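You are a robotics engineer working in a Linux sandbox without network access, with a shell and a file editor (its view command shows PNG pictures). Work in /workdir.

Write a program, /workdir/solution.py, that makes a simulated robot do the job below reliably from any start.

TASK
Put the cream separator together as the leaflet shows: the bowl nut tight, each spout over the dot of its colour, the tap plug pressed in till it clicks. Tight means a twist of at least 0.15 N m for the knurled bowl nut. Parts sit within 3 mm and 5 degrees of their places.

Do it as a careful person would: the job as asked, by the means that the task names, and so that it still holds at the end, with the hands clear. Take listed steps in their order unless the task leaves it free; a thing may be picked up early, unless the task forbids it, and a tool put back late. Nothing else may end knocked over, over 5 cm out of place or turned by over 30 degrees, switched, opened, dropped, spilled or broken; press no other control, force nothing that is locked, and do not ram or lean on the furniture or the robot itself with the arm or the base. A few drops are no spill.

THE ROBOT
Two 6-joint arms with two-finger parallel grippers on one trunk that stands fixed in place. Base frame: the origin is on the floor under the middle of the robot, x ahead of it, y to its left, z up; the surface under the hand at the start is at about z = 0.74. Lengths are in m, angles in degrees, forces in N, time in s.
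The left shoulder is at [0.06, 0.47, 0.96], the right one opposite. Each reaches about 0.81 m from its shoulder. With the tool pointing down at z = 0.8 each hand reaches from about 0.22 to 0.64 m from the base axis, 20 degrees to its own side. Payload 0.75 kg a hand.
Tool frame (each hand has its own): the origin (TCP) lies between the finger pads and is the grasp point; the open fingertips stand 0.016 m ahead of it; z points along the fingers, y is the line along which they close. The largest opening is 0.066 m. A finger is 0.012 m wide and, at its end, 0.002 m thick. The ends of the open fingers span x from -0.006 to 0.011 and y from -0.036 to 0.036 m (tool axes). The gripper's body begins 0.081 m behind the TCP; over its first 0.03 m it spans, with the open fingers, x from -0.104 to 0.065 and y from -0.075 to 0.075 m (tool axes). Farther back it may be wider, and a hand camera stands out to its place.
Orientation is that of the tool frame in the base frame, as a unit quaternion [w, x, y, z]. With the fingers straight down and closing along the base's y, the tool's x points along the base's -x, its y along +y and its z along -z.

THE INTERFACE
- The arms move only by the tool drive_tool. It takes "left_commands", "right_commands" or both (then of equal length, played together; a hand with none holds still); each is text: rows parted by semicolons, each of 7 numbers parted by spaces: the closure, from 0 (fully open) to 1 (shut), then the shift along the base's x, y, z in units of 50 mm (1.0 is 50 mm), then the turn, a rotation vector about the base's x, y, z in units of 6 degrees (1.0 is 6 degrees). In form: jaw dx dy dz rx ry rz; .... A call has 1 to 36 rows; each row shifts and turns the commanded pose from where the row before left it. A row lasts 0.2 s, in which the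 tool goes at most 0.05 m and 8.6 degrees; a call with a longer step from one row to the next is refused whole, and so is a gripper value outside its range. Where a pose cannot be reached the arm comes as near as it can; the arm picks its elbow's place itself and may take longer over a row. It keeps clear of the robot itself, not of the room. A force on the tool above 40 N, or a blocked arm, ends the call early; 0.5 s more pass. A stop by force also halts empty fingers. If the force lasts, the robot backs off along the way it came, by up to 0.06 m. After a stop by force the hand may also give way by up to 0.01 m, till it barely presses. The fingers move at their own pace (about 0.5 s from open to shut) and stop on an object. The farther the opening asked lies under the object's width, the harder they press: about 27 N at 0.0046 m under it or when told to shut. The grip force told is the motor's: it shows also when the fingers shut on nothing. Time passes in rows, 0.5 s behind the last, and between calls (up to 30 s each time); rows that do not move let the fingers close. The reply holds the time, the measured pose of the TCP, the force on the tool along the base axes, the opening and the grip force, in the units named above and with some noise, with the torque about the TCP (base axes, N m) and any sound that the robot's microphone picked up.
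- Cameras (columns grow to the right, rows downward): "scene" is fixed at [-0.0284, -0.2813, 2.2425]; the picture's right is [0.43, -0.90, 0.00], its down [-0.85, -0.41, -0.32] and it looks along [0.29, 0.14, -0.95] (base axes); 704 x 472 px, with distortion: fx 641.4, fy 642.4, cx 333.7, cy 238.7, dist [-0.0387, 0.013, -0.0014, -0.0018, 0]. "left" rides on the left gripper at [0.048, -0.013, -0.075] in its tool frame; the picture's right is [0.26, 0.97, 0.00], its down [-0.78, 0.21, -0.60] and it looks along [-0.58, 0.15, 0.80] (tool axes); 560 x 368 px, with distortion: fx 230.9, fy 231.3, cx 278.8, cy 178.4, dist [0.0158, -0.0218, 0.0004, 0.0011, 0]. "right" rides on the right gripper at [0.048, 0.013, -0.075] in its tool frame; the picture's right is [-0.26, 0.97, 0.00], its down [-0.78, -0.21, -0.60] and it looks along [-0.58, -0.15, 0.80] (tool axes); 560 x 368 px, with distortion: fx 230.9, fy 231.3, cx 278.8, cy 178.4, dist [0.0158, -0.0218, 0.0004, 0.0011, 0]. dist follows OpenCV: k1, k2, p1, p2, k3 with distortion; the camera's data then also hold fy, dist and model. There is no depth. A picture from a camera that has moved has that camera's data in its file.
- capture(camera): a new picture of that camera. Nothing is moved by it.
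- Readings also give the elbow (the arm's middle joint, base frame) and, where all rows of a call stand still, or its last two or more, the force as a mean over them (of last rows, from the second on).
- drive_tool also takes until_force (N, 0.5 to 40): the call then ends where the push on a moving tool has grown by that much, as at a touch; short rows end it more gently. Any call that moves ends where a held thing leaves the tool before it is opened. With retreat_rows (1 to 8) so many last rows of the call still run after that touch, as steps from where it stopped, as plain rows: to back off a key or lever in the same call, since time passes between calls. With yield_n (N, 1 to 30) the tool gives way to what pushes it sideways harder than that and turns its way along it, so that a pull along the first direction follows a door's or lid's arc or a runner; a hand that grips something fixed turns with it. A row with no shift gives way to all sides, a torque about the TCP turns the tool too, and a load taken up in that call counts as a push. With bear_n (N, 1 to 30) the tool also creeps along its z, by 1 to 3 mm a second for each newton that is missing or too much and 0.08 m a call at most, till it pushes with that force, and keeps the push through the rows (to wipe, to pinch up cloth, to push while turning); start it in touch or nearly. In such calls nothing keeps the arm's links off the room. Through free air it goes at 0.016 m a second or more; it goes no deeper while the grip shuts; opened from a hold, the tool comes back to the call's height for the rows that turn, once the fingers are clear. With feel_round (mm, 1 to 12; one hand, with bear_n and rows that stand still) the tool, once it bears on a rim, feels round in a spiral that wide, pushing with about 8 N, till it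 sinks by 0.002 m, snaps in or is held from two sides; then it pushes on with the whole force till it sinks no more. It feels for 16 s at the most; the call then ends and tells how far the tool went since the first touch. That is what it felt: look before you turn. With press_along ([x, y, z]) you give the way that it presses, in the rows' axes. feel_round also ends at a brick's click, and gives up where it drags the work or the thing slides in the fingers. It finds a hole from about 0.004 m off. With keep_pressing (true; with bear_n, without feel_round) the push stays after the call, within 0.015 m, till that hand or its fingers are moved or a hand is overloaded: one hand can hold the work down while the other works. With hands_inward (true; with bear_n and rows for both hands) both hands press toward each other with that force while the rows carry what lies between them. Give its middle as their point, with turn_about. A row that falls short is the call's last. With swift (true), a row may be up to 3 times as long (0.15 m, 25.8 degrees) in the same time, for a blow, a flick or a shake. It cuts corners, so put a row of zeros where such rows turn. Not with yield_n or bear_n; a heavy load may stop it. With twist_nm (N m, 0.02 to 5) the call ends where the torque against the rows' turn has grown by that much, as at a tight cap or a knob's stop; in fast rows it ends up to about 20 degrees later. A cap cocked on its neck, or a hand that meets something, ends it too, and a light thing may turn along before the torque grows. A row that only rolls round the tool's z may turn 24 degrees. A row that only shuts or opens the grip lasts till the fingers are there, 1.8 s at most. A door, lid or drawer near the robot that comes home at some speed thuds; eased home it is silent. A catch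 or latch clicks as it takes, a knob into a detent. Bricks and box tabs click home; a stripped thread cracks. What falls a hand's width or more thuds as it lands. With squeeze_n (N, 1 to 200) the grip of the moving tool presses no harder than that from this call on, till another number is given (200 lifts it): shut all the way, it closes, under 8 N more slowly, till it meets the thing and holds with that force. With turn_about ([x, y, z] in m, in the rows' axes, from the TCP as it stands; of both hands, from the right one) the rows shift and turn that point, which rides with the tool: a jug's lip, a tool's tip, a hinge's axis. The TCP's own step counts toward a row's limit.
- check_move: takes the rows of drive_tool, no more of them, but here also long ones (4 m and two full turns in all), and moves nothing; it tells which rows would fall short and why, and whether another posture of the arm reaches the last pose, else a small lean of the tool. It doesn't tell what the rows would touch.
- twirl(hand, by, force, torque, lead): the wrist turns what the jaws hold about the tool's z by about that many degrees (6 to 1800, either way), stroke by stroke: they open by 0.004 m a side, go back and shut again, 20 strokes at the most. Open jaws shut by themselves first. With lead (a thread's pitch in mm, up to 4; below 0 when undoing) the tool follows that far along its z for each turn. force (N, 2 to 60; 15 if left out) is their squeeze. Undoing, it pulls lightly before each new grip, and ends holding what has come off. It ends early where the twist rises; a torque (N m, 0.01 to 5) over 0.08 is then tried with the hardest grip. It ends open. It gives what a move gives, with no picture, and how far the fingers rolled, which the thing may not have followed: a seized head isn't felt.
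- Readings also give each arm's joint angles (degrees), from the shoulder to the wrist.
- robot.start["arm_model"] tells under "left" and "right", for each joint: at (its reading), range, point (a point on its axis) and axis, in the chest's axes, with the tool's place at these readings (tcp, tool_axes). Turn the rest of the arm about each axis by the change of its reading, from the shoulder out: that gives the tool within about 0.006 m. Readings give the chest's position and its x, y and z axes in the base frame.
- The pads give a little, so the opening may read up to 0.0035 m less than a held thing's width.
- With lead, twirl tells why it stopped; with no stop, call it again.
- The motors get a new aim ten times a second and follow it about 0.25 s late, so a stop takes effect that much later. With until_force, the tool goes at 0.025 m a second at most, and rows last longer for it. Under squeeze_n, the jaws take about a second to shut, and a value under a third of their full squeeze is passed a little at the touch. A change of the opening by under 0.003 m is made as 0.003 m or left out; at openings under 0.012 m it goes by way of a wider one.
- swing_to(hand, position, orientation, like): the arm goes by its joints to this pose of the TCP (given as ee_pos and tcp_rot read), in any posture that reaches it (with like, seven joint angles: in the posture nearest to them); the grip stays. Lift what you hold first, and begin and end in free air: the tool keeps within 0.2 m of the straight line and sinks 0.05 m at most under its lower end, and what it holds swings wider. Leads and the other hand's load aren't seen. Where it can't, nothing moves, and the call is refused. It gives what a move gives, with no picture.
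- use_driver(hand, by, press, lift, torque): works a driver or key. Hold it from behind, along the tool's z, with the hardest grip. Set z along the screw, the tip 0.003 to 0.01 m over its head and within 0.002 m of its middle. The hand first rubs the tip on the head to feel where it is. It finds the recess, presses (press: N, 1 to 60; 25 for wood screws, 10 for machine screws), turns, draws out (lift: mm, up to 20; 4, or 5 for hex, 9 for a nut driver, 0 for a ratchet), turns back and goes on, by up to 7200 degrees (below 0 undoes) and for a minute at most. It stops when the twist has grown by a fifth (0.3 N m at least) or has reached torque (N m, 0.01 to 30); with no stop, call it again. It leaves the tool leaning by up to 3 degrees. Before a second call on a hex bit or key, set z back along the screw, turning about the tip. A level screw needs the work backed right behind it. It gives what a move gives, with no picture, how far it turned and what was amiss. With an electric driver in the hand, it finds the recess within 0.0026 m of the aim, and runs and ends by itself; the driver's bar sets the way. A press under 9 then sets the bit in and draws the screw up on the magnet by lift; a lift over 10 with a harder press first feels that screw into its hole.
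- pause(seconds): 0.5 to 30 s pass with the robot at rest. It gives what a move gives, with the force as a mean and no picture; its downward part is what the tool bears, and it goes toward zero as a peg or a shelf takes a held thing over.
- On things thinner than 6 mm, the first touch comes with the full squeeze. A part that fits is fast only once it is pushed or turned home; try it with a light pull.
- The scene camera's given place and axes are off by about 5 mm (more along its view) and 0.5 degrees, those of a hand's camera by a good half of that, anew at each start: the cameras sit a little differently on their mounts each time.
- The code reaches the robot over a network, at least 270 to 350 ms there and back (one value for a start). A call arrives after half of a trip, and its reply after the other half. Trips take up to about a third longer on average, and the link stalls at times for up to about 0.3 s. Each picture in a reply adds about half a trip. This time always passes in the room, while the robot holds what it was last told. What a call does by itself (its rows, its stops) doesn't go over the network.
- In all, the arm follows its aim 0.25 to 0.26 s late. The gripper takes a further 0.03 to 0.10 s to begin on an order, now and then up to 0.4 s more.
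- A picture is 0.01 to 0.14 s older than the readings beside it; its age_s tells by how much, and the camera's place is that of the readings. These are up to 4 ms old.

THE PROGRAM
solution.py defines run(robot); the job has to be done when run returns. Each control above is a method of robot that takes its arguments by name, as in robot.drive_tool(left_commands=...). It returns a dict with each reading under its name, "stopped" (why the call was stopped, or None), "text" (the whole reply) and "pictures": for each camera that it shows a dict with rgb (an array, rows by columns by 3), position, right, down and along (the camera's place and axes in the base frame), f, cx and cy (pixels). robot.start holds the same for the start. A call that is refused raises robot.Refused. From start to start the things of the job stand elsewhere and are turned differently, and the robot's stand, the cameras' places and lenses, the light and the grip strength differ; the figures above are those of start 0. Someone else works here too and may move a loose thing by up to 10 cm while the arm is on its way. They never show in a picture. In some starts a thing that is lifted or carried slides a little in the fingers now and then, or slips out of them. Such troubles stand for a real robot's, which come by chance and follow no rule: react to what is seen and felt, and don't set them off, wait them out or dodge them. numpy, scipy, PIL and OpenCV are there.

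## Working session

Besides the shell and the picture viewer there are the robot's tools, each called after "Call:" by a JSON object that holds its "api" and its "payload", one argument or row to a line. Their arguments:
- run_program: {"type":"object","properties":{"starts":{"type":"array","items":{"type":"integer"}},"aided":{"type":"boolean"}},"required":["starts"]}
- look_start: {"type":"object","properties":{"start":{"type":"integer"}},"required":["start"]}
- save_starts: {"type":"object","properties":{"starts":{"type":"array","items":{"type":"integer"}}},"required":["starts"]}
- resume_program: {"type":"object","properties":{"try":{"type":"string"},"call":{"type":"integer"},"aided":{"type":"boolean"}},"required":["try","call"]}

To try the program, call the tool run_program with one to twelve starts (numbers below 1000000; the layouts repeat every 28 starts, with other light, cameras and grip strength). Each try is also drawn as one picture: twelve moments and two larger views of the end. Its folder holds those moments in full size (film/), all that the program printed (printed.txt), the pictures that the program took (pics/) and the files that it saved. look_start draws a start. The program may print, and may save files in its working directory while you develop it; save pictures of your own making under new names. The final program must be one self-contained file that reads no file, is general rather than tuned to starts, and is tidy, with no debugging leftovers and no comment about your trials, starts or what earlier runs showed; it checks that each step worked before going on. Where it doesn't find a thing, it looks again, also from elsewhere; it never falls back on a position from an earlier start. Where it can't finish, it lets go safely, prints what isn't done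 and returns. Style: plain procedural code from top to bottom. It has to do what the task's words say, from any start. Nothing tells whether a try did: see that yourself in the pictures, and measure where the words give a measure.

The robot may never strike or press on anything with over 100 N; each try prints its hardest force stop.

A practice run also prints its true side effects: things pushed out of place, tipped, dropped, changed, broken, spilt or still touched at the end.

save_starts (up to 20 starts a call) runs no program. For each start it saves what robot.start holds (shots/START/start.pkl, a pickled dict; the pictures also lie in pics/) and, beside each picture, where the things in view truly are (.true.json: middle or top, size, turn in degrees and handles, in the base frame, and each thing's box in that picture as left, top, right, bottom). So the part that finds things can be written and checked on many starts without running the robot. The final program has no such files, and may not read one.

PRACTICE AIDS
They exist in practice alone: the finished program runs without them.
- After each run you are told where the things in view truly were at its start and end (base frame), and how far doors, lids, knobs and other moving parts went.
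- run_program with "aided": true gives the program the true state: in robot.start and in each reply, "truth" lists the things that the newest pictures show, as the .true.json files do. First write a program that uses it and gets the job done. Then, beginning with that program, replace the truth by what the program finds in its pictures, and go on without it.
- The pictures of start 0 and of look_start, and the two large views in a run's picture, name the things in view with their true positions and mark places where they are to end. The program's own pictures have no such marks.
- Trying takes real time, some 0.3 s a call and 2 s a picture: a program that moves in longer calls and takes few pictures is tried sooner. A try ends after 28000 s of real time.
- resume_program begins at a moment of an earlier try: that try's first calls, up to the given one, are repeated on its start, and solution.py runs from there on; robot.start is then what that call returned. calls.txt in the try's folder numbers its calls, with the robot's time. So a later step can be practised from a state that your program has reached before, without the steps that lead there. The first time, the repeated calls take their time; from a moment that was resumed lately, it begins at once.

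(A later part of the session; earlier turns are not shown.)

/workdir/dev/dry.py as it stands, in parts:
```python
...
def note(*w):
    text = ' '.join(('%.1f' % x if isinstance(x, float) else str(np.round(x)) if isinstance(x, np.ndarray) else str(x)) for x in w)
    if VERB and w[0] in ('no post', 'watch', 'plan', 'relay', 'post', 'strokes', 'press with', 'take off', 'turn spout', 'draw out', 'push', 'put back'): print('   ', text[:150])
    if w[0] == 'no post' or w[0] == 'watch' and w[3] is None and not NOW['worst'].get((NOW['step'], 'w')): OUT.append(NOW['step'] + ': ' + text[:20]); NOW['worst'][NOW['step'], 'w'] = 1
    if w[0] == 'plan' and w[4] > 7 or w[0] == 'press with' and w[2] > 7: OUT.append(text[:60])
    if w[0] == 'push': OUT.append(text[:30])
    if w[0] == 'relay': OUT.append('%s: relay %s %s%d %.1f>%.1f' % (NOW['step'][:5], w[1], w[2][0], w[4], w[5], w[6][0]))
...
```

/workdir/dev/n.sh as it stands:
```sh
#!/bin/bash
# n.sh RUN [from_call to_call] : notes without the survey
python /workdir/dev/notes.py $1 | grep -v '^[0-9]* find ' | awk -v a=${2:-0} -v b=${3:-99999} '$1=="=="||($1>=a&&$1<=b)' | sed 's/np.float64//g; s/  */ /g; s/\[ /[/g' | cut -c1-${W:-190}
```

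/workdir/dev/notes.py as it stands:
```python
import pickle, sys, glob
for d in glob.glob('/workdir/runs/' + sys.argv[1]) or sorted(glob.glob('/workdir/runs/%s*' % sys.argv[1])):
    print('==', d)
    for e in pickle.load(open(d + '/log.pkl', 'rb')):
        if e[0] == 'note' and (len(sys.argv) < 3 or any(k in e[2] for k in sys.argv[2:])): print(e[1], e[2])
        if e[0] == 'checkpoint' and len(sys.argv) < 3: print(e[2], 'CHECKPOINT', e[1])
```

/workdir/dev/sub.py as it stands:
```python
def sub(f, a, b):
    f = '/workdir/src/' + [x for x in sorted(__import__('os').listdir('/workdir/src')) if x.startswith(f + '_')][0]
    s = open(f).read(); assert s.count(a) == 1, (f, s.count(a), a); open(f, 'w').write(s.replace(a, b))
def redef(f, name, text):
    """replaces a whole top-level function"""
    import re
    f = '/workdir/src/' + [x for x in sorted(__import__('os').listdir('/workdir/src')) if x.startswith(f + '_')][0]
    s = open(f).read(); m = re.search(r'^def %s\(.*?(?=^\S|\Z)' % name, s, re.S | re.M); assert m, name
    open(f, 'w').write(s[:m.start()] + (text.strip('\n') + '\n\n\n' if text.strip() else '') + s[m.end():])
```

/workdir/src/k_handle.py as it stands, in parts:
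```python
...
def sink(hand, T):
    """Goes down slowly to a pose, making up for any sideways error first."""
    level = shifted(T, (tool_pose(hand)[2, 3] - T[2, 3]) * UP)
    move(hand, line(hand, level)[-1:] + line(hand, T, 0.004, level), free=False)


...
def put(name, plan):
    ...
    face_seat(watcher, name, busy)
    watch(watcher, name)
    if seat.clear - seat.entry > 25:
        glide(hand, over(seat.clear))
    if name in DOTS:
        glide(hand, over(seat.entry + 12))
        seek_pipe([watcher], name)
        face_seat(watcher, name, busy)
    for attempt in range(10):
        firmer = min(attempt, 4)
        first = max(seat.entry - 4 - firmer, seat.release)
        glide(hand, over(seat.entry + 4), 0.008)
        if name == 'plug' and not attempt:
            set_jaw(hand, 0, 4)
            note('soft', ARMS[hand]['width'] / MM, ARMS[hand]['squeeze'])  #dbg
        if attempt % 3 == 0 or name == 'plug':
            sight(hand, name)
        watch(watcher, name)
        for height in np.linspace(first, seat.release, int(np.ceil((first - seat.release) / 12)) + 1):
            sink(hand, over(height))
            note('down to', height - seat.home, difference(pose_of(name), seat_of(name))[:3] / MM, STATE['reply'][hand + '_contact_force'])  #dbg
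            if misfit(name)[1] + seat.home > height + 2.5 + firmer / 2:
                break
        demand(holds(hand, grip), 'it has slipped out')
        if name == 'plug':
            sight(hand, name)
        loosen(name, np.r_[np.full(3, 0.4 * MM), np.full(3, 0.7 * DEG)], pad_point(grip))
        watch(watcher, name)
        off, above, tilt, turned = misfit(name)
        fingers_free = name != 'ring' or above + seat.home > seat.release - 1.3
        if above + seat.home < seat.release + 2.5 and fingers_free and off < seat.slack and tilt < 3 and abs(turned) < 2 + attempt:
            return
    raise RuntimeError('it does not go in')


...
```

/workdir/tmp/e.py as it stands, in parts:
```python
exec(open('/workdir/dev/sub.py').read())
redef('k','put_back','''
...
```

```bash
cd /workdir; for r in 022 023 025 028; do for d in runs/${r}_start*; do s=$(basename $d); echo -n "$s: "; W=400 dev/n.sh $s | grep -E "DONE fit the (ring|disc 1|hood)" | sed 's/.*DONE fit the//' | awk '{ if ($1=="ring") print $0; else print $1 $2}' | tr '\n' ' ' | cut -c1-150 | tr -d '\n'; W=100 dev/n.sh $s | grep -E "TROUBLE.*(ring|disc|hood)" | sed 's/.*fit_part//' | tr '\n' ' ' | cut -c1-160; echo; done; done 2>/dev/null | grep -v ': $' | grep -v '^$' | head -50
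```

```text
023_start27:  ('float',) no hand can bring it home   ('float',) no hand can bring it home   ('float',) no hand can bring it home   ('float',) no hand can bring it home   ('f
025_start12:  ring [('sealing ri', [0.405, -0.099], [0.833, 0.838], 44.0, 0)] hood[('bowl  ('ring',) it does not sit right  
025_start20:  ring [('sealing ri', [0.455, 0.0], [0.833, 0.838], 175.0, 0)] hood[('bowl  ('hood',) stopped in row 6 (left hand): the force on the tool passed its limit a 
025_start27:  ring [('sealing ri', [0.404, -0.15], [0.833, 0.838], -7.0, 0)] hood[('bowl  ('ring',) stopped in row 3 (left hand): the force on the tool passed its limit a 
025_start3:  ring [('sealing ri', [0.406, -0.1], [0.833, 0.838], -42.0, 0)] hood[('bowl  ('ring',) it does not sit right  
025_start5:  ring [('sealing ri', [0.455, -0.15], [0.833, 0.838], 20.0, 0)] hood[('bowl 
028_start29:  ring [('sealing ri', [0.404, -0.1], [0.833, 0.838], 61.0, 0)] disc1 hood[('bowl  ('top disc',) it does not sit right  
028_start31:  ring [('sealing ri', [0.405, -0.1], [0.833, 0.838], 15.0, 0)] disc1 hood[('bowl 
028_start33:  ring [('sealing ri', [0.455, -0.15], [0.833, 0.838], 21.0, 0)] disc1 hood[('bowl  ('plug',) no hand can bring it home   ('plug',) no hand can bring it home   ('plug',) no hand can bring it home   ('plug',) no hand can bring it home   ('plug'
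028_start34:  ring [('sealing ri', [0.405, -0.049], [0.833, 0.842], -21.0, 3)] disc1 hood[('bowl 
028_start36:  ring [('sealing ri', [0.455, -0.149], [0.832, 0.842], 145.0, 3)] disc1 hood[('bowl  ('float',) no hand can bring it home   ('float',) no hand can bring it home   ('float',) no hand can bring it home   ('float',) no hand can bring it home   ('f
028_start37:  ring [('sealing ri', [0.405, -0.05], [0.833, 0.838], -101.0, 0)] disc1 hood[('bowl 
028_start39:  ring [('sealing ri', [0.405, -0.1], [0.833, 0.838], 130.0, 0)] disc1 hood[('bowl 
028_start41:  ('ring',) it does not sit right   ('ring',) no hand can bring it home   ('ring',) no hand can bring it home   ('ring',) no hand can bring it home   ('ring',) n
028_start44:  ring [('sealing ri', [0.455, -0.049], [0.833, 0.838], 65.0, 0)] disc1 hood[('bowl 
028_start47:  ring [('sealing ri', [0.405, -0.05], [0.833, 0.838], -79.0, 0)] disc1 hood[('bowl 
028_start51:  ring [('sealing ri', [0.505, -0.101], [0.833, 0.838], -64.0, 0)] disc1 hood[('bowl 
028_start55:  ring [('sealing ri', [0.405, -0.15], [0.833, 0.838], 4.0, 0)] disc1 hood[('bowl 
```

```bash
cd /workdir; W=150 dev/n.sh 028_start41 | awk '/plan ring/{f=1} f' | grep -v -E "take look|sight|CHECK" | head -30; for s in 34 36; do W=150 dev/n.sh 028_start$s | awk '/plan ring/{f=1} /plan disc 2/{f=0} f' | grep -v -E "take look|sight|CHECK" | tail -n 14; done
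```

```text
56 plan ring left 45 4.99
63 closed [-0.6 0. -0.3] after [-1. -0.9 0.2] width 3.40 33.40
68 watch r ring 0.74 [0.51, 0.56] [1.9 100.3 0.5 0. ] [2.5 100.1 1. 0. ]
72 watch r ring 0.46 [0.56, 0.63] [1.5 7.9 0.4 0. ] [1.2 7.3 0.7 0. ]
73 down to 5.20 [2.4 -0.2 5.5] [0.4, -4.7, 2.8]
74 watch r ring 0.57 [0.59, 0.59] [2.4 5.5 0.2 0. ] [1.8 5.4 1. 0. ]
76 watch r ring 0.63 [0.56, 0.56] [0.1 10.5 0.2 0. ] [0.4 11.3 0.2 0. ]
77 down to 5.20 [-0.8 0.4 5.2] [-0.4, 2.0, 3.5]
78 watch r ring 0.66 [0.52, 0.6] [0.9 5.2 0.2 0. ] [0.4 4. 0.1 0. ]
81 inspect r ring None [0.54, 0.52] [6.1 -3.1 3.4 0. ]
81 post left 6 13
83 inspect l ring 0.84 [0.66, 0.5] [1. 1.7 3.1 0. ]
83 TROUBLE fit_part ('ring',) it does not sit right 
88 inspect l ring 0.85 [0.69, 0.53] [0.7 1.1 2.9 0. ]
89 inspect r ring 0.57 [0.55, 0.55] [0.6 0.6 3.1 0. ]
89 TROUBLE fit_part ('ring',) no hand can bring it home 
94 inspect l ring 0.86 [0.66, 0.53] [0.6 0.8 2.9 0. ]
95 inspect r ring 0.57 [0.55, 0.59] [0.7 0.6 3.2 0. ]
95 TROUBLE fit_part ('ring',) no hand can bring it home 
100 inspect l ring 0.83 [0.68, 0.54] [0.6 0.9 2.9 0. ]
101 inspect r ring 0.59 [0.55, 0.57] [0.6 0.6 3.2 0. ]
101 TROUBLE fit_part ('ring',) no hand can bring it home 
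106 inspect l ring 0.83 [0.66, 0.52] [0.6 0.9 2.8 0. ]
107 inspect r ring 0.58 [0.56, 0.59] [0.6 0.6 3.2 0. ]
107 TROUBLE fit_part ('ring',) no hand can bring it home 
112 inspect l ring 0.84 [0.66, 0.54] [0.7 1. 2.9 0. ]
113 inspect r ring 0.58 [0.55, 0.57] [0.6 0.6 3.1 0. ]
113 TROUBLE fit_part ('ring',) no hand can bring it home 
115 CRASH Traceback (most recent call last):
74 inspect r ring 0.71 [0.6, 0.66] [1.1 2.6 0.7 0. ]
74 DONE fit the ring [('sealing ri', [0.405, -0.049], [0.833, 0.842], -21.0, 3)]
74 plan disc 1 left 25 2.71
82 closed [-0.8 -1.1 0.1] after [-1.9 -1.1 0.1] width 58.40 33.10
87 watch r disc 1 0.60 [0.6, 0.67, 0.67] [1.2 89.8 5.9 0. ] [1.1 90.7 6. 0. ]
91 watch r disc 1 0.63 [0.59, 0.69, 0.67] [1. 56.1 0.2 0. ] [1. 56.8 0.2 0. ]
92 down to 49.00 [-1.1 -0.4 49.2] [-0.2, -0.2, 4.2]
93 down to 39.75 [0.8 -0.8 41.8] [4.6, -5.9, 6.7]
94 down to 30.50 [0.1 -0.1 32. ] [1.6, -4.4, 5.4]
95 down to 21.25 [0.4 -0.2 21.9] [0.2, -2.2, 4.3]
96 down to 12.00 [0.7 -0.9 13.8] [1.1, -3.6, 5.0]
97 watch r disc 1 0.64 [0.62, 0.66, 0.64] [1.1 13.8 0.3 0. ] [0.9 14.1 0.3 0. ]
100 inspect r disc 1 0.80 [0.59, 0.53, 0.5] [0.4 0.1 1.4 0. ]
100 DONE fit the disc 1 []
131 inspect r ring 0.79 [0.71, 0.71] [1.1 2.2 2.1 0. ]
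131 DONE fit the ring [('sealing ri', [0.455, -0.149], [0.832, 0.842], 145.0, 3)]
131 plan disc 1 left 55 4.61
138 closed [-0.7 0.5 0.5] after [-0.7 1.1 0.6] width 57.60 30.90
144 watch r disc 1 0.48 [0.71, 0.74, 0.46] [1.3 92. 1.4 0. ] [2.4 92.9 1.4 0. ]
148 watch r disc 1 0.55 [0.68, 0.76, 0.52] [0.5 55. 0.7 0. ] [0.3 55.7 0.4 0. ]
149 down to 49.00 [0. -0. 49.] [-0.1, -1.5, 3.6]
150 down to 39.75 [0.2 0.6 39.1] [0.6, -1.3, 4.5]
151 down to 30.50 [-0.6 -0. 29.9] [-0.5, -0.1, 3.9]
152 down to 21.25 [-0.2 0.3 20.3] [-1.1, 3.4, 3.9]
153 down to 12.00 [-0.2 -0. 11.8] [1.7, -2.6, 3.5]
154 watch r disc 1 0.71 [0.72, 0.67, None] [0.2 11.8 0.1 0. ] [0.7 11.3 0.3 0. ]
157 inspect r disc 1 0.83 [0.71, 0.67, 0.47] [2.4 -0.7 0.1 0. ]
157 DONE fit the disc 1 []
```

```bash
cd /workdir; for d in runs/02[0-9]_start* runs/03*_start*; do s=$(basename $d); [ -f $d/log.pkl ] && W=170 dev/n.sh $s 2>/dev/null | grep -E "plan ring|(watch|inspect) . ring|DONE fit the ring|TROUBLE.*ring" | awk -v s=$s '/plan ring/{p=$4" "$5} /watch/{w=$0; sub(/.*\] \[/,"[",w); fresh=1} /inspect/{i=$0; sub(/.*\] \[/,"[",i)} /DONE|TROUBLE/{ if (fresh) {t=$0; sub(/.*\], \[0.8/,"[0.8",t); sub(/.*ring.,\)/,"",t); print s, p, w, "->", i, t}; fresh=0}'; done | cut -c1-130
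```

```text
025_start12 left 40 [0.4 3.6 0.1 0. ] -> [1.7 1.7 0.4 0. ]  it does not sit right 
025_start20 left 45 [0.9 3.9 0.3 0. ] -> [1.8 1. 0.2 0. ] [0.833, 0.838], 175.0, 0)]
025_start27 left 45 [0.8 2.1 0.8 0. ] -> [2. 3.4 0.6 0. ]  stopped in row 3 (left hand): the force on the tool passed its limit at
025_start3 left 45 [0.9 6.6 0.6 0. ] -> [1.8 2.3 0.7 0. ]  it does not sit right 
025_start5 left 50 [0.4 4.5 0.7 0. ] -> [1.9 1.2 0.3 0. ] [0.833, 0.838], 20.0, 0)]
026_start14 left 45 [0.5 4.2 0.6 0. ] -> [1.4 0.6 0.5 0. ] [0.833, 0.838], -79.0, 0)]
026_start18 left 45 [0.8 4.1 0.4 0. ] -> [2.4 1.9 2.1 0. ] [0.832, 0.841], -110.0, 2)]
026_start2 left 45 [0.1 3.8 0.8 0. ] -> [1.1 0.6 0.1 0. ] [0.833, 0.838], 82.0, 0)]
026_start20 left 45 [1. 3.3 0.4 0. ] -> [1.8 -0.3 0.9 0. ] [0.833, 0.841], 158.0, 3)]
026_start27 left 45 [0.3 2.1 0.3 0. ] -> [0. -0. 0.3 0. ]  stopped in row 2 (left hand): the force on the tool passed its limit at
027_start28 left 45 [0.2 3.9 0.3 0. ] -> [1.3 0.6 0.5 0. ] [0.833, 0.838], 15.0, 0)]
027_start32 left 45 [0.3 4.7 0.2 0. ] -> [0.4 2.3 0.8 0. ] [0.832, 0.842], -21.0, 3)]
027_start33 left 50 [0.8 4.1 0.4 0. ] -> [0.9 0.7 0.3 0. ] [0.833, 0.838], 19.0, 0)]
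027_start36 left 55 [0.8 6.5 0.5 0. ] -> [0.9 0.8 0.2 0. ] [0.833, 0.838], 2.0, 0)]
027_start38 left 45 [2. 98.6 0.3 0. ] ->   it does not show in the hand 
027_start38 left 45 [0.6 5.6 0.5 0. ] -> [1.1 0.7 0.3 0. ] [0.833, 0.838], 127.0, 0)]
027_start41 left 45 [0.4 4.9 0.9 0. ] -> [1.6 0.5 1. 0. ] [0.833, 0.838], 141.0, 0)]
027_start46 left 45 [0.4 5.5 0.7 0. ] -> [0.8 0.4 0.5 0. ] [0.833, 0.838], -94.0, 0)]
027_start51 left 50 [0.9 4.8 0.6 0. ] -> [1.9 -0.8 0.2 0. ] [0.832, 0.841], -62.0, 2)]
027_start52 left 45 [1. 4.9 0.2 0. ] -> [1.8 1.4 0.2 0. ] [0.833, 0.838], -11.0, 0)]
027_start53 left 40 [0.6 4.2 0.4 0. ] -> [1.4 0.3 0.4 0. ] [0.833, 0.838], -6.0, 0)]
027_start54 left 45 [1. 5.8 0.2 0. ] -> [2. 2.5 3.3 0. ]  it does not sit right 
027_start54 left -45 [0.9 5. 0. 0. ] -> [0.5 1.7 2.1 0. ] [0.832, 0.841], -30.0, 2)]
027_start55 left 45 [0.9 5.7 0.3 0. ] -> [1.1 2. 2.2 0. ] [0.833, 0.841], 4.0, 2)]
028_start29 left 45 [1. 4.4 0.4 0. ] -> [1.3 0.9 0.1 0. ] [0.833, 0.838], 61.0, 0)]
028_start31 left 45 [0.1 6.5 0.2 0. ] -> [0.8 0.8 0.3 0. ] [0.833, 0.838], 15.0, 0)]
028_start33 left 50 [0.5 7.6 0.5 0. ] -> [1.1 0.7 0.3 0. ] [0.833, 0.838], 21.0, 0)]
028_start34 left 45 [0.6 5.4 0.4 0. ] -> [1.1 2.6 0.7 0. ] [0.833, 0.842], -21.0, 3)]
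028_start36 left 50 [1. 5.4 0.5 0. ] -> [1.1 2.2 2.1 0. ] [0.832, 0.842], 145.0, 3)]
028_start37 left 45 [0.4 4.2 0.8 0. ] -> [0.8 0.5 0.5 0. ] [0.833, 0.838], -101.0, 0)]
028_start39 left 45 [0.7 4.9 0.7 0. ] -> [1.1 -0.1 0.7 0. ] [0.833, 0.838], 130.0, 0)]
028_start41 left 45 [0.4 4. 0.1 0. ] -> [1. 1.7 3.1 0. ]  it does not sit right 
028_start44 left 40 [0.6 5.2 1.3 0. ] -> [1.9 1.4 0.3 0. ] [0.833, 0.838], 65.0, 0)]
028_start47 left 45 [0.4 4.4 0.5 0. ] -> [1.5 0.9 0.3 0. ] [0.833, 0.838], -79.0, 0)]
028_start51 left 50 [1. 5.3 0.6 0. ] -> [1.7 0.9 0.2 0. ] [0.833, 0.838], -64.0, 0)]
028_start55 left 45 [1.1 4.8 0.5 0. ] -> [0.9 0.8 0.3 0. ] [0.833, 0.838], 4.0, 0)]
031_start28 left 45 [1.2 5.5 0.8 0. ] -> [1.2 0.5 0.5 0. ] [0.833, 0.838], 13.0, 0)]
031_start32 left 45 [1.1 4.6 0.1 0. ] -> [1. 0.8 0.2 0. ] [0.833, 0.838], -21.0, 0)]
031_start33 left 50 [1.9 3. 1.2 0. ] ->   it does not go in 
031_start33 left 50 [1. 4.9 0.2 0. ] -> [0.8 0.7 0.3 0. ] [0.833, 0.838], 4.0, 0)]
031_start35 left 45 [0.8 5.9 0.1 0. ] -> [1.9 -0.8 1.9 0. ] [0.833, 0.841], -101.0, 2)]
031_start39 left 45 [1.2 4.3 1.2 0. ] -> [1.2 2.4 2.8 0. ]  it does not sit right 
031_start40 left 45 [0.8 4.9 0.4 0. ] -> [0.9 0.7 0.1 0. ] [0.833, 0.838], -19.0, 0)]
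031_start41 left 45 [0.7 4.2 0.5 0. ] -> [1.3 2. 4.2 0. ]  it does not sit right 
031_start41 left 45 [0.2 4.9 0.6 0. ] -> [1.3 0. 0.6 0. ] [0.833, 0.838], 93.0, 0)]
031_start45 left 50 [0.7 5.9 0.2 0. ] -> [1.1 1.8 2.5 0. ]  it does not sit right 
031_start45 right 50 [0.8 7.5 0.1 0. ] -> [1.3 2.5 1.5 0. ] [0.832, 0.842], 88.0, 3)]
031_start52 left 45 [0.8 5.8 0.3 0. ] -> [1.9 1. 0.4 0. ] [0.833, 0.838], -11.0, 0)]
031_start53 left 40 [1.8 3. 0.3 0. ] ->   it does not go in 
031_start53 left 45 [0.8 4.6 0.4 0. ] -> [0.9 0.3 0.6 0. ] [0.833, 0.838], 33.0, 0)]
031_start55 left 45 [0.7 6.9 0.4 0. ] -> [1.4 1.1 0.1 0. ] [0.833, 0.838], 4.0, 0)]
```

```bash
cd /workdir; python - <<'P'
exec(open('/workdir/dev/sub.py').read())
sub('k', "    for attempt in range(10):\n        firmer = min(attempt, 4)\n", "    spare = 0\n    for attempt in range(10):\n        firmer = min(attempt, 4)\n")
sub('k', "            sink(hand, over(height))\n            note('down to'", "            sink(hand, over(height + spare))\n            note('down to'")
sub('k', """        fingers_free = name != 'ring' or above + seat.home > seat.release - 1.3
        if above + seat.home < seat.release + 2.5 and fingers_free and off < seat.slack and tilt < 3 and abs(turned) < 2 + attempt:
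            return
""", """        if name == 'ring' and above + seat.home < seat.release - 1.5:
            spare += 0.9  # The inner finger would open against the base.
        elif above + seat.home < seat.release + 2.5 and off < seat.slack and tilt < 3 and abs(turned) < 2 + attempt:
            return
""")
P
W=200 dev/n.sh 031_start54 | head -30; W=200 dev/n.sh 030_start54 | grep -E "plug score|leaflet|search" | head; echo; W=200 dev/n.sh 031_start55 | awk '/DONE fit the hood/{f=1} /plan blue/{f=0} f' | head -70
```

```text
== /workdir/runs/031_start54
26 leaflet 0.58 [221. 329.2 -0. ]
26 dots -0.25 3.33
26 leaflet 0.57 [224.8 326.9 -0.1]
26 plug score 0.60 [430. 0. 781.] [0. 0. 1.]
28 search plug left [380. 100. 1000.]
28 plug score 0.60 [430. 0. 781.] [0. 0. 1.]
30 search plug left [270. 100. 1000.]
30 plug score 0.60 [430. 0. 781.] [0. 0. 1.]
32 search plug left [380. 100. 1000.]
32 plug score 0.60 [430. 0. 781.] [0. 0. 1.]
35 search plug right [270. 50. 1000.]
35 plug score 0.60 [430. 0. 781.] [0. 0. 1.]
37 search plug right [490. -250. 1000.]
37 plug score 0.60 [430. 0. 781.] [0. 0. 1.]
39 search plug left [270. -50. 1000.]
39 plug score 0.60 [430. 0. 781.] [0. 0. 1.]
41 search plug left [380. 100. 1000.]
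41 plug score 0.60 [430. 0. 781.] [0. 0. 1.]
43 search plug right [380. -100. 1000.]
43 plug score 0.60 [430. 0. 781.] [0. 0. 1.]
45 search plug left [270. 100. 1000.]
45 plug score 0.60 [430. 0. 781.] [0. 0. 1.]
47 search plug right [580. -250. 1000.]
47 plug score 0.60 [430. 0. 781.] [0. 0. 1.]
47 CRASH Traceback (most recent call last):
26 leaflet 0.62 [215. 324. -0.]
26 leaflet 0.57 [219.6 326.7 -0.1]
26 plug score 0.65 [607.5 -117.5 753.5] [-0.1 -1. -0. ]
34 search base left [490. 250. 1000.]

132 DONE fit the hood [('bowl hood', [0.405, -0.149], [0.838, 0.904], 119.0, 0)]
132 CHECKPOINT 2 fit the hood
132 relay plug right -100 2 1.74 ((0.869039390735276), 'r', 50) [249.6 -204.6 746.3]
135 plug ways [0.24, 0.25, 0.35, 0.89, 0.59, 0.49, 0.4, 0.34, 0.31, 0.23]
135 take look plug 0.69 [-3.1 4. -0.1 0.1 0.2 -4.4]
137 plug ways [0.37, 0.35, 0.36, 0.58, 0.83, 0.48, 0.39, 0.35, 0.26, 0.29]
137 take look plug 0.67 [0.2 -0.5 0.8 -0.3 -0.6 -0.2]
141 soft close 17.40 4.30
142 closed [0.1 0.2 -1.5] after [-2.5 1.9 -2. ] width 15.50 27.30
143 TROUBLE lay_out_plug () stopped in row 6 (right hand): the held thing left the tool; the commanded pose is now the measured one 
151 search plug right [270. -100. 1000.]
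151 plug score 0.94 [272.5 -100. 749.7] [0.9 -0.4 0.1]
151 found plug [234.8 -84.4 746.3]
151 relay plug right -100 2 1.69 ((0.868913588896713), 'r', 50) [249.6 -204.6 746.3]
153 plug ways [0.24, 0.29, 0.45, 0.85, 0.64, 0.47, 0.37, 0.28, 0.27, 0.36]
153 take look plug 0.65 [-0.2 2.4 0.1 -0.2 -0.5 -3.8]
155 plug ways [0.25, 0.27, 0.36, 0.6, 0.92, 0.55, 0.42, 0.44, 0.36, 0.22]
155 take look plug 0.72 [0.1 -0.3 0.5 -0.1 -0.2 -0.2]
158 soft close 17.00 7.40
159 closed [0.1 -0.5 -1.3] after [-2.2 0.6 -0.5] width 16.30 28.20
160 TROUBLE lay_out_plug () stopped in row 3 (right hand): the held thing left the tool; the commanded pose is now the measured one 
168 search plug right [270. -100. 1000.]
168 plug score 0.92 [265. -97.5 749.7] [0.9 -0.5 0.1]
168 found plug [229.6 -77.1 746.3]
168 relay plug right -100 2 1.78 ((0.8690098281656523), 'r', 50) [249.6 -204.6 746.3]
170 plug ways [0.35, 0.27, 0.33, 0.47, 0.81, 0.64, 0.48, 0.31, 0.31, 0.35]
170 take look plug 0.65 [-1.7 1.1 -0.1 -0.1 -0.1 2.4]
172 plug ways [0.34, 0.4, 0.33, 0.34, 0.88, 0.54, 0.46, 0.31, 0.26, 0.3]
172 take look plug 0.68 [0.2 -0.3 0.7 -0.2 -0.5 0.1]
176 soft close 17.00 7.80
177 closed [0.7 -0.3 -1.6] after [-2.2 0.7 -0.5] width 16.30 29.50
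178 TROUBLE lay_out_plug () stopped in row 3 (right hand): the held thing left the tool; the commanded pose is now the measured one 
186 search plug right [270. -100. 1000.]
186 plug score 0.89 [262.5 -92.5 749.7] [0.9 -0.5 0.1]
186 found plug [227.1 -72.1 746.3]
186 relay plug right -100 2 1.79 ((0.8689232297044391), 'r', 50) [249.6 -204.6 746.3]
188 plug ways [0.25, 0.3, 0.49, 0.52, 0.87, 0.51, 0.45, 0.34, 0.21, 0.37]
188 take look plug 0.66 [0.7 2.3 0.4 -0.5 -0.8 -0.9]
190 plug ways [0.32, 0.34, 0.32, 0.31, 0.87, 0.48, 0.44, 0.32, 0.28, 0.48]
190 take look plug 0.70 [-0. -0.2 0.5 0.1 0.2 -0. ]
193 soft close 17.00 3.10
194 closed [-0.2 -1.5 -1.4] after [-1.4 -5.9 -3.8] width 0.00 24.90
194 TROUBLE lay_out_plug () the grip missed it 
202 search plug right [270. -100. 1000.]
202 plug score 0.94 [272.5 -90. 749.7] [0.9 -0.5 0.1]
202 found plug [237.1 -69.6 746.3]
202 relay plug right -90 0 1.89 ((0.8688924776284157), 'r', 50) [249.6 -204.6 746.3]
204 plug ways [0.35, 0.26, 0.5, 0.89, 0.65, 0.55, 0.39, 0.38, 0.21, 0.28]
204 take look plug 0.74 [-2.1 3.3 0.5 0.2 0.2 -4.5]
206 plug ways [0.4, 0.3, 0.46, 0.67, 0.89, 0.57, 0.43, 0.31, 0.35, 0.28]
206 take look plug 0.72 [-0.1 -0.1 -0.3 -0.1 -0.2 0. ]
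209 soft close 23.30 6.40
210 closed [1. 0.8 0.5] after [-0.5 1.9 -0.2] width 22.60 30.60
212 sight plug 0.75 moved [0.3 -1.2 1.3 -3.1 2.8 1.3] [None, None, None] w 22.60
212 put back plug 1 1.63
219 DONE bring the plug within reach 
219 CHECKPOINT 3 bring the plug within reach
```

```bash
cd /workdir; for d in runs/031_start*; do s=$(basename $d); echo "== $s"; W=150 dev/n.sh $s | grep -E "relay plug|plan plug|soft close|closed.*width|TROUBLE|draw out|put back plug" | awk '/relay plug|plan plug/{f=1} /plan (blue|yellow|chamber|float|tank)/{f=0} f' | grep -v -E "closed.*width [3-6]\.|closed.*width 1[1-3]\.[0-9]0 .*zz" | sed 's/closed .* after/c/; s/((.*//; s/stopped in row//; s/; the commanded.*//' | cut -c1-95 | awk '{printf "%s | ", $0} /TROUBLE|put back/{print ""}'; echo; done | cut -c1-330
```

```text
== 031_start28
103 relay plug right -80 2 2.02  | 111 soft close 18.60 6.40 | 112 c [-1.8 -1.5 -0. ] width 17.60 33.00 | 114 put back plug 1 0.41 | 
208 c [-0.3 -1.2 0.3] width 12.50 32.80 | 233 c [-1.5 -0.1 -0.3] width 2.00 32.60 | 252 plan plug right 50 1.21 | 258 soft close 23.40 4.60 | 259 c [-1. 0.3 0.3] width 22.50 30.50 | 260 TROUBLE fit_part ('plug',)  8 (right hand): the held thing left the tool | 
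269 plan plug right 50 2.14 | 276 soft close 25.60 8.60 | 277 c [0. -1.2 0.5] width 25.20 33.00 | 349 TROUBLE fit_part ('plug',) it does not go in  | 
354 put back plug 1 2.05 | 
363 plan plug right 50 2.02 | 369 soft close 23.40 4.00 | 370 c [-1.1 -0.3 0.9] width 22.50 30.50 | 
== 031_start32

== 031_start33
169 relay plug left -100 2 4.53  | 175 soft close 0.00 5.80 | 176 c [0.3 0.9 0.9] width 0.00 4.90 | 176 TROUBLE lay_out_plug () the grip missed it  | 
184 relay plug right 100 2 3.82  | 189 TROUBLE lay_out_plug () there is no room for the fingers  | 
193 relay plug right -100 3 7.59  | 201 soft close 14.20 7.50 | 202 c [0.4 1.4 -0.4] width 13.70 30.80 | 204 put back plug 1 0.95 | 
268 TROUBLE fit_part ('chamber',) a part is no longer where it was  | 
300 c [-0.6 0.7 1.1] width 12.80 31.00 | 316 c [-0.1 -1.6 -1.1] width 12.80 31.40 | 350 plan plug right 50 1.37 | 358 soft close 23.20 6.80 | 359 c [0.3 -1.7 -0.3] width 22.70 28.40 | 
== 031_start35
100 relay plug left -120 1 9.17  | 105 TROUBLE lay_out_plug () there is no room for the fingers  | 
111 relay plug left -100 3 6.89  | 121 soft close 14.40 8.10 | 122 c [2.7 -0.9 2.6] width 13.80 32.20 | 124 put back plug 1 0.79 | 
221 c [-0.3 0.4 -0.2] width 12.50 32.40 | 243 c [-0.3 0.2 0.4] width 2.20 32.60 | 258 plan plug left 50 1.17 | 264 soft close 23.00 7.40 | 265 c [-1.5 0.9 -0.8] width 22.40 32.50 | 
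== 031_start39
109 relay plug right -80 2 2.10  | 116 soft close 18.60 6.80 | 117 c [-2.2 -1.9 0.1] width 18.00 23.80 | 117 draw out [-10. 17.3 0. ] 14.00 | 122 put back plug 1 0.23 | 
208 c [-0.2 0.2 1.1] width 12.60 26.60 | 246 plan plug right 50 1.02 | 253 soft close 23.10 7.40 | 254 c [-1.8 -0.4 -0.2] width 22.80 26.10 | 
== 031_start40
92 relay plug left -120 0 3.90  | 98 soft close 25.70 4.20 | 99 c [1.3 0.9 -0.5] width 24.00 32.80 | 101 put back plug 1 1.13 | 
191 c [-1.1 0.2 0.1] width 12.50 33.00 | 214 c [-0.5 -0.4 0.9] width 2.90 33.30 | 229 plan plug left 60 1.71 | 235 soft close 23.30 7.40 | 236 c [-1.9 1. 0.3] width 22.60 32.10 | 
== 031_start41
250 relay plug right -120 3 5.60  | 256 soft close 14.30 7.50 | 257 c [0.3 -0.9 0.8] width 13.60 29.90 | 259 put back plug 1 0.93 | 
267 plan plug right 50 0.96 | 273 soft close 23.10 7.60 | 274 c [0.8 -0.8 1. ] width 22.40 31.60 | 
== 031_start45
153 relay plug right -100 2 3.09  | 162 soft close 0.00 3.40 | 163 c [1.3 3.3 2.8] width 0.00 3.40 | 163 TROUBLE lay_out_plug () the grip missed it  | 
266 c [-0.1 -0.3 1.3] width 12.70 29.40 | 283 c [1.3 0.9 0.5] width 12.70 29.30 | 305 c [-1.2 0.1 -0.7] width 2.70 29.40 | 319 plan plug right 40 2.09 | 325 soft close 24.60 7.20 | 326 c [1.8 -0.4 -0.3] width 23.20 27.00 | 326 draw out [-10. -17.3 0. ] 14.00 | 
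== 031_start52
109 relay plug right -90 0 4.88  | 117 soft close 25.50 6.30 | 118 c [-0.4 -0.1 -1.3] width 24.40 24.80 | 118 draw out [10. -17.3 0. ] 14.00 | 122 put back plug 1 0.73 | 
240 c [-0.9 -0.6 0.1] width 12.90 24.80 | 282 plan plug right 50 0.75 | 289 soft close 23.30 6.60 | 290 c [1.5 0.5 0.8] width 22.60 24.50 | 
== 031_start53
177 relay plug right -110 1 2.53  | 182 TROUBLE lay_out_plug () there is no room for the fingers  | 
269 c [-0.4 0.7 -0.1] width 12.70 32.20 | 295 c [-1.1 0. -0.7] width 2.10 32.00 | 310 plan plug right 50 0.77 | 314 TROUBLE fit_part ('plug',)  10 (right hand): the force on the tool passed its limit at 40 N | 
321 relay plug right -120 1 3.41  | 329 soft close 9.70 4.70 | 330 c [0.7 -0.8 -0.7] width 8.50 28.50 | 330 draw out [-60. 0. 0.] 7.00 | 335 put back plug 1 0.72 | 
342 plan plug right 50 0.97 | 349 soft close 23.30 7.80 | 350 c [0.9 2. 1.6] width 22.60 30.20 | 411 TROUBLE set_spouts () the pipe of the yellow spout does not show  | 

== 031_start54

== 031_start55
132 relay plug right -100 2 1.74  | 141 soft close 17.40 4.30 | 142 c [-2.5 1.9 -2. ] width 15.50 27.30 | 143 TROUBLE lay_out_plug ()  6 (right hand): the held thing left the tool | 
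151 relay plug right -100 2 1.69  | 158 soft close 17.00 7.40 | 159 c [-2.2 0.6 -0.5] width 16.30 28.20 | 160 TROUBLE lay_out_plug ()  3 (right hand): the held thing left the tool | 
168 relay plug right -100 2 1.78  | 176 soft close 17.00 7.80 | 177 c [-2.2 0.7 -0.5] width 16.30 29.50 | 178 TROUBLE lay_out_plug ()  3 (right hand): the held thing left the tool | 
186 relay plug right -100 2 1.79  | 193 soft close 17.00 3.10 | 194 c [-1.4 -5.9 -3.8] width 0.00 24.90 | 194 TROUBLE lay_out_plug () the grip missed it  | 
202 relay plug right -90 0 1.89  | 209 soft close 23.30 6.40 | 210 c [-0.5 1.9 -0.2] width 22.60 30.60 | 212 put back plug 1 1.63 | 
221 TROUBLE fit_part ('blue spout',) a part is no longer where it was  | 
324 c [-1.8 0.9 0.3] width 12.60 31.60 | 343 c [0. 0.5 -0.9] width 12.60 32.00 | 379 plan plug right 50 0.68 | 385 soft close 23.30 6.10 | 386 c [1.5 0.8 1.1] width 22.60 31.40 | 
```

```bash
cd /workdir; W=160 dev/n.sh 031_start28 252 300 | cut -c1-160; echo; W=160 dev/n.sh 031_start53 172 190 | head -20; W=160 dev/n.sh 031_start53 308 322 | head -20
```

```text
== /workdir/runs/031_start28
252 inspect l tank 0.66 [None, None, 0.8, None, None] [1.1 -1.1 0. 0. ]
252 DONE fit the tank [('skim milk ', [0.387, -0.073], [0.829, 0.887], 124.0, 0), ('cream spou', [0.387, -0.126], [0.879, 0.921], -125.0, 0), ('milk tank', [0.4
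252 CHECKPOINT 10 fit the tank
252 plan plug right 50 1.21
254 plug ways [0.28, 0.28, 0.34, 0.32, 0.33, 0.66, 0.48, 0.27, 0.21, 0.44]
254 take look plug 0.54 [10.1 -2.3 -0.2 1.9 -0.9 6.3]
256 plug ways [0.18, 0.23, 0.35, 0.52, 0.78, 0.37, 0.41, 0.29, 0.3, 0.42]
256 take look plug 0.61 [-0.4 -1.3 0.5 -0.6 0.3 -0.4]
258 soft close 23.40 4.60
259 closed [0.2 0.9 0.3] after [-1. 0.3 0.3] width 22.50 30.50
260 TROUBLE fit_part ('plug',) stopped in row 8 (right hand): the held thing left the tool; the commanded pose is now the measured one 
267 inspect l tank 0.70 [None, None, 0.81, None, None] [1.2 -0.9 0.2 0. ]
269 search plug right [580. -250. 1000.]
269 plug score 0.96 [640. -255. 749.7] [-0. -1. 0.1]
269 found plug [640. -214.1 746.3]
269 plan plug right 50 2.14
271 plug ways [0.3, 0.33, 0.39, 0.76, 0.56, 0.46, 0.31, 0.36, 0.31, 0.25]
271 take look plug 0.60 [2.1 2.4 -0.1 2.8 -0.1 -5.9]
273 plug ways [0.22, 0.25, 0.31, 0.44, 0.75, 0.48, 0.47, 0.38, 0.33, 0.28]
273 take look plug 0.56 [-0.5 -0.7 0.4 -0.9 0.1 0.5]
276 soft close 25.60 8.60
277 closed [1. -0.8 0.5] after [0. -1.2 0.5] width 25.20 33.00
279 sight plug 0.76 moved [-0. -0.4 -0.8 5.4 -2.2 3.8] [None, None, None, None, None, None] w 25.20
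281 sight plug 0.67 moved [0.5 5.1 1.1 -1.2 -0.7 4.6] [None, None, None, None, None, 0.89] w 24.40
281 post left 7 8
283 watch l plug 0.51 [None, None, 0.82, None, None, 0.63] [4.6 88.3 4.1 0. ] [4.9 89. 4.1 0. ]
286 soft 24.60 5.20
287 sight plug 0.74 moved [0.3 0.7 -0.2 -0.3 0.1 0.4] [None, None, None, None, None, 0.69] w 24.60
288 watch l plug 0.46 [None, None, 0.83, None, None, 0.65] [1.2 16.8 0.5 0. ] [1.4 17. 0.4 0. ]
289 down to 10.00 [0.7 0.2 11.6] [1.5, 0.9, 6.8]
290 down to 6.00 [2.1 1. 10.7] [3.0, 2.1, 8.5]
291 sight plug 0.69 moved [1.9 0.9 -2.3 -0.1 2.2 0.8] [None, None, None, None, None, 0.67] w 24.60
292 watch l plug 0.63 [None, None, None, None, None, 0.63] [0.7 11.1 1.7 0. ] [0.8 11.6 0.7 0. ]
294 sight plug 0.67 moved [0.6 -0.1 -0.3 0.1 1.2 0. ] [None, None, None, None, None, 0.66] w 24.80
295 watch l plug 0.48 [None, None, None, None, None, 0.64] [0.6 15.8 1.4 0. ] [0.5 16. 1.2 0. ]
296 down to 9.00 [1. 1.4 11.5] [2.0, 2.7, 8.3]
297 down to 6.00 [0.9 1.4 10.9] [2.6, 2.5, 9.3]
298 sight plug 0.65 moved [2.1 0.3 -1.4 5.2 3.3 4.6] [None, None, None, None, None, 0.66] w 24.60
299 watch l plug None [None, None, 0.84, None, None, 0.62] [1. 10.5 3.8 0. ] [1. 10.5 3.8 0. ]

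== /workdir/runs/031_start53
172 down to 14.45 [-0.7 -0.5 15.9] [1.1, -2.4, 3.8]
173 down to 2.70 [-0.6 1.3 3.1] [-0.5, 0.2, 3.5]
174 watch r hood 0.69 [0.61, 0.46, 0.52] [1.4 3.1 0.2 0. ] [0.7 3.1 0.3 0. ]
177 inspect r hood 0.78 [0.64, 0.47, 0.65] [0.8 0.3 0.2 0. ]
177 DONE fit the hood [('bowl hood', [0.354, -0.099], [0.838, 0.904], 131.0, 0)]
177 CHECKPOINT 2 fit the hood
177 relay plug right -110 1 2.53 ((0.9646459036204253), 'r', 50) [409.6 -284.6 746.3]
180 plug ways [0.34, 0.35, 0.35, 0.3, 0.63, 0.45, 0.31, 0.29, 0.17, 0.32]
180 take look plug 0.46 [-5.7 3.6 -0.6 -2.4 0.6 2.3]
182 plug ways [0.25, 0.24, 0.34, 0.53, 0.55, 0.3, 0.41, 0.52, 0.45, 0.62]
182 take look plug 0.69 [24.1 74.1 10.9 3.1 15.5 -176.2]
182 TROUBLE lay_out_plug () there is no room for the fingers 
188 DONE bring the plug within reach 
188 CHECKPOINT 3 bring the plug within reach
188 plan blue spout right 25 1.58
190 take look blue spout 0.58 [0.6 -0.4 -0.2 0.1 0. -0.8]
== /workdir/runs/031_start53
310 inspect l tank 0.66 [None, 0.81, 0.82, None, None] [0.9 -0.3 0.3 0. ]
310 DONE fit the tank [('skim milk ', [0.338, -0.073], [0.829, 0.887], 123.0, 0), ('cream spou', [0.336, -0.127], [0.879, 0.921], -126.0, 0), ('milk tank', [0.3
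310 CHECKPOINT 10 fit the tank
310 plan plug right 50 0.77
312 plug ways [0.2, 0.32, 0.27, 0.21, 0.42, 0.25, 0.25, 0.34, 0.29, 0.55]
312 take look plug 0.44 [-21.3 -72.3 -10.8 -2.9 -16.7 177.7]
314 TROUBLE fit_part ('plug',) stopped in row 10 (right hand): the force on the tool passed its limit at 40 N (the readings are from after the stop); the comman
321 inspect l tank 0.64 [None, 0.82, 0.82, None, None] [0.9 -0.2 0.3 0. ]
321 relay plug right -120 1 3.41 ((0.9689117747130702), 'r', 50) [350.4 -415.4 746.3]
```

```bash
cd /workdir; cat dev/showm.py | head -30; NAME=plug python dev/showm.py 031 2 1.3 53:180,182,312 28:292 >/dev/null 2>&1; ls -la tmp/m.png
```

```text
# showm.py RUN cols scale start:call,call start:call ... : pictures with the believed pose of NAME drawn (env NAME)
exec(open('/workdir/dev/lib.py').read())
import os
ims=[]
for a in sys.argv[4:]:
    s,cs=a.split(':'); L=load_log('%s_start%s'%(sys.argv[1],s))
    for c in cs.split(','):
        view,hand,truth=at_call(L,int(c))
        ims.append(overlay(view,[os.environ.get('NAME','plug')],float(sys.argv[3]),'%s c%s %s'%(s,c,hand[0]),0.6))
mont(ims,int(sys.argv[2]),'/workdir/tmp/m.png')
-rw-r--r-- 1 agent agent 2091878 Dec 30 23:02 tmp/m.png
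```

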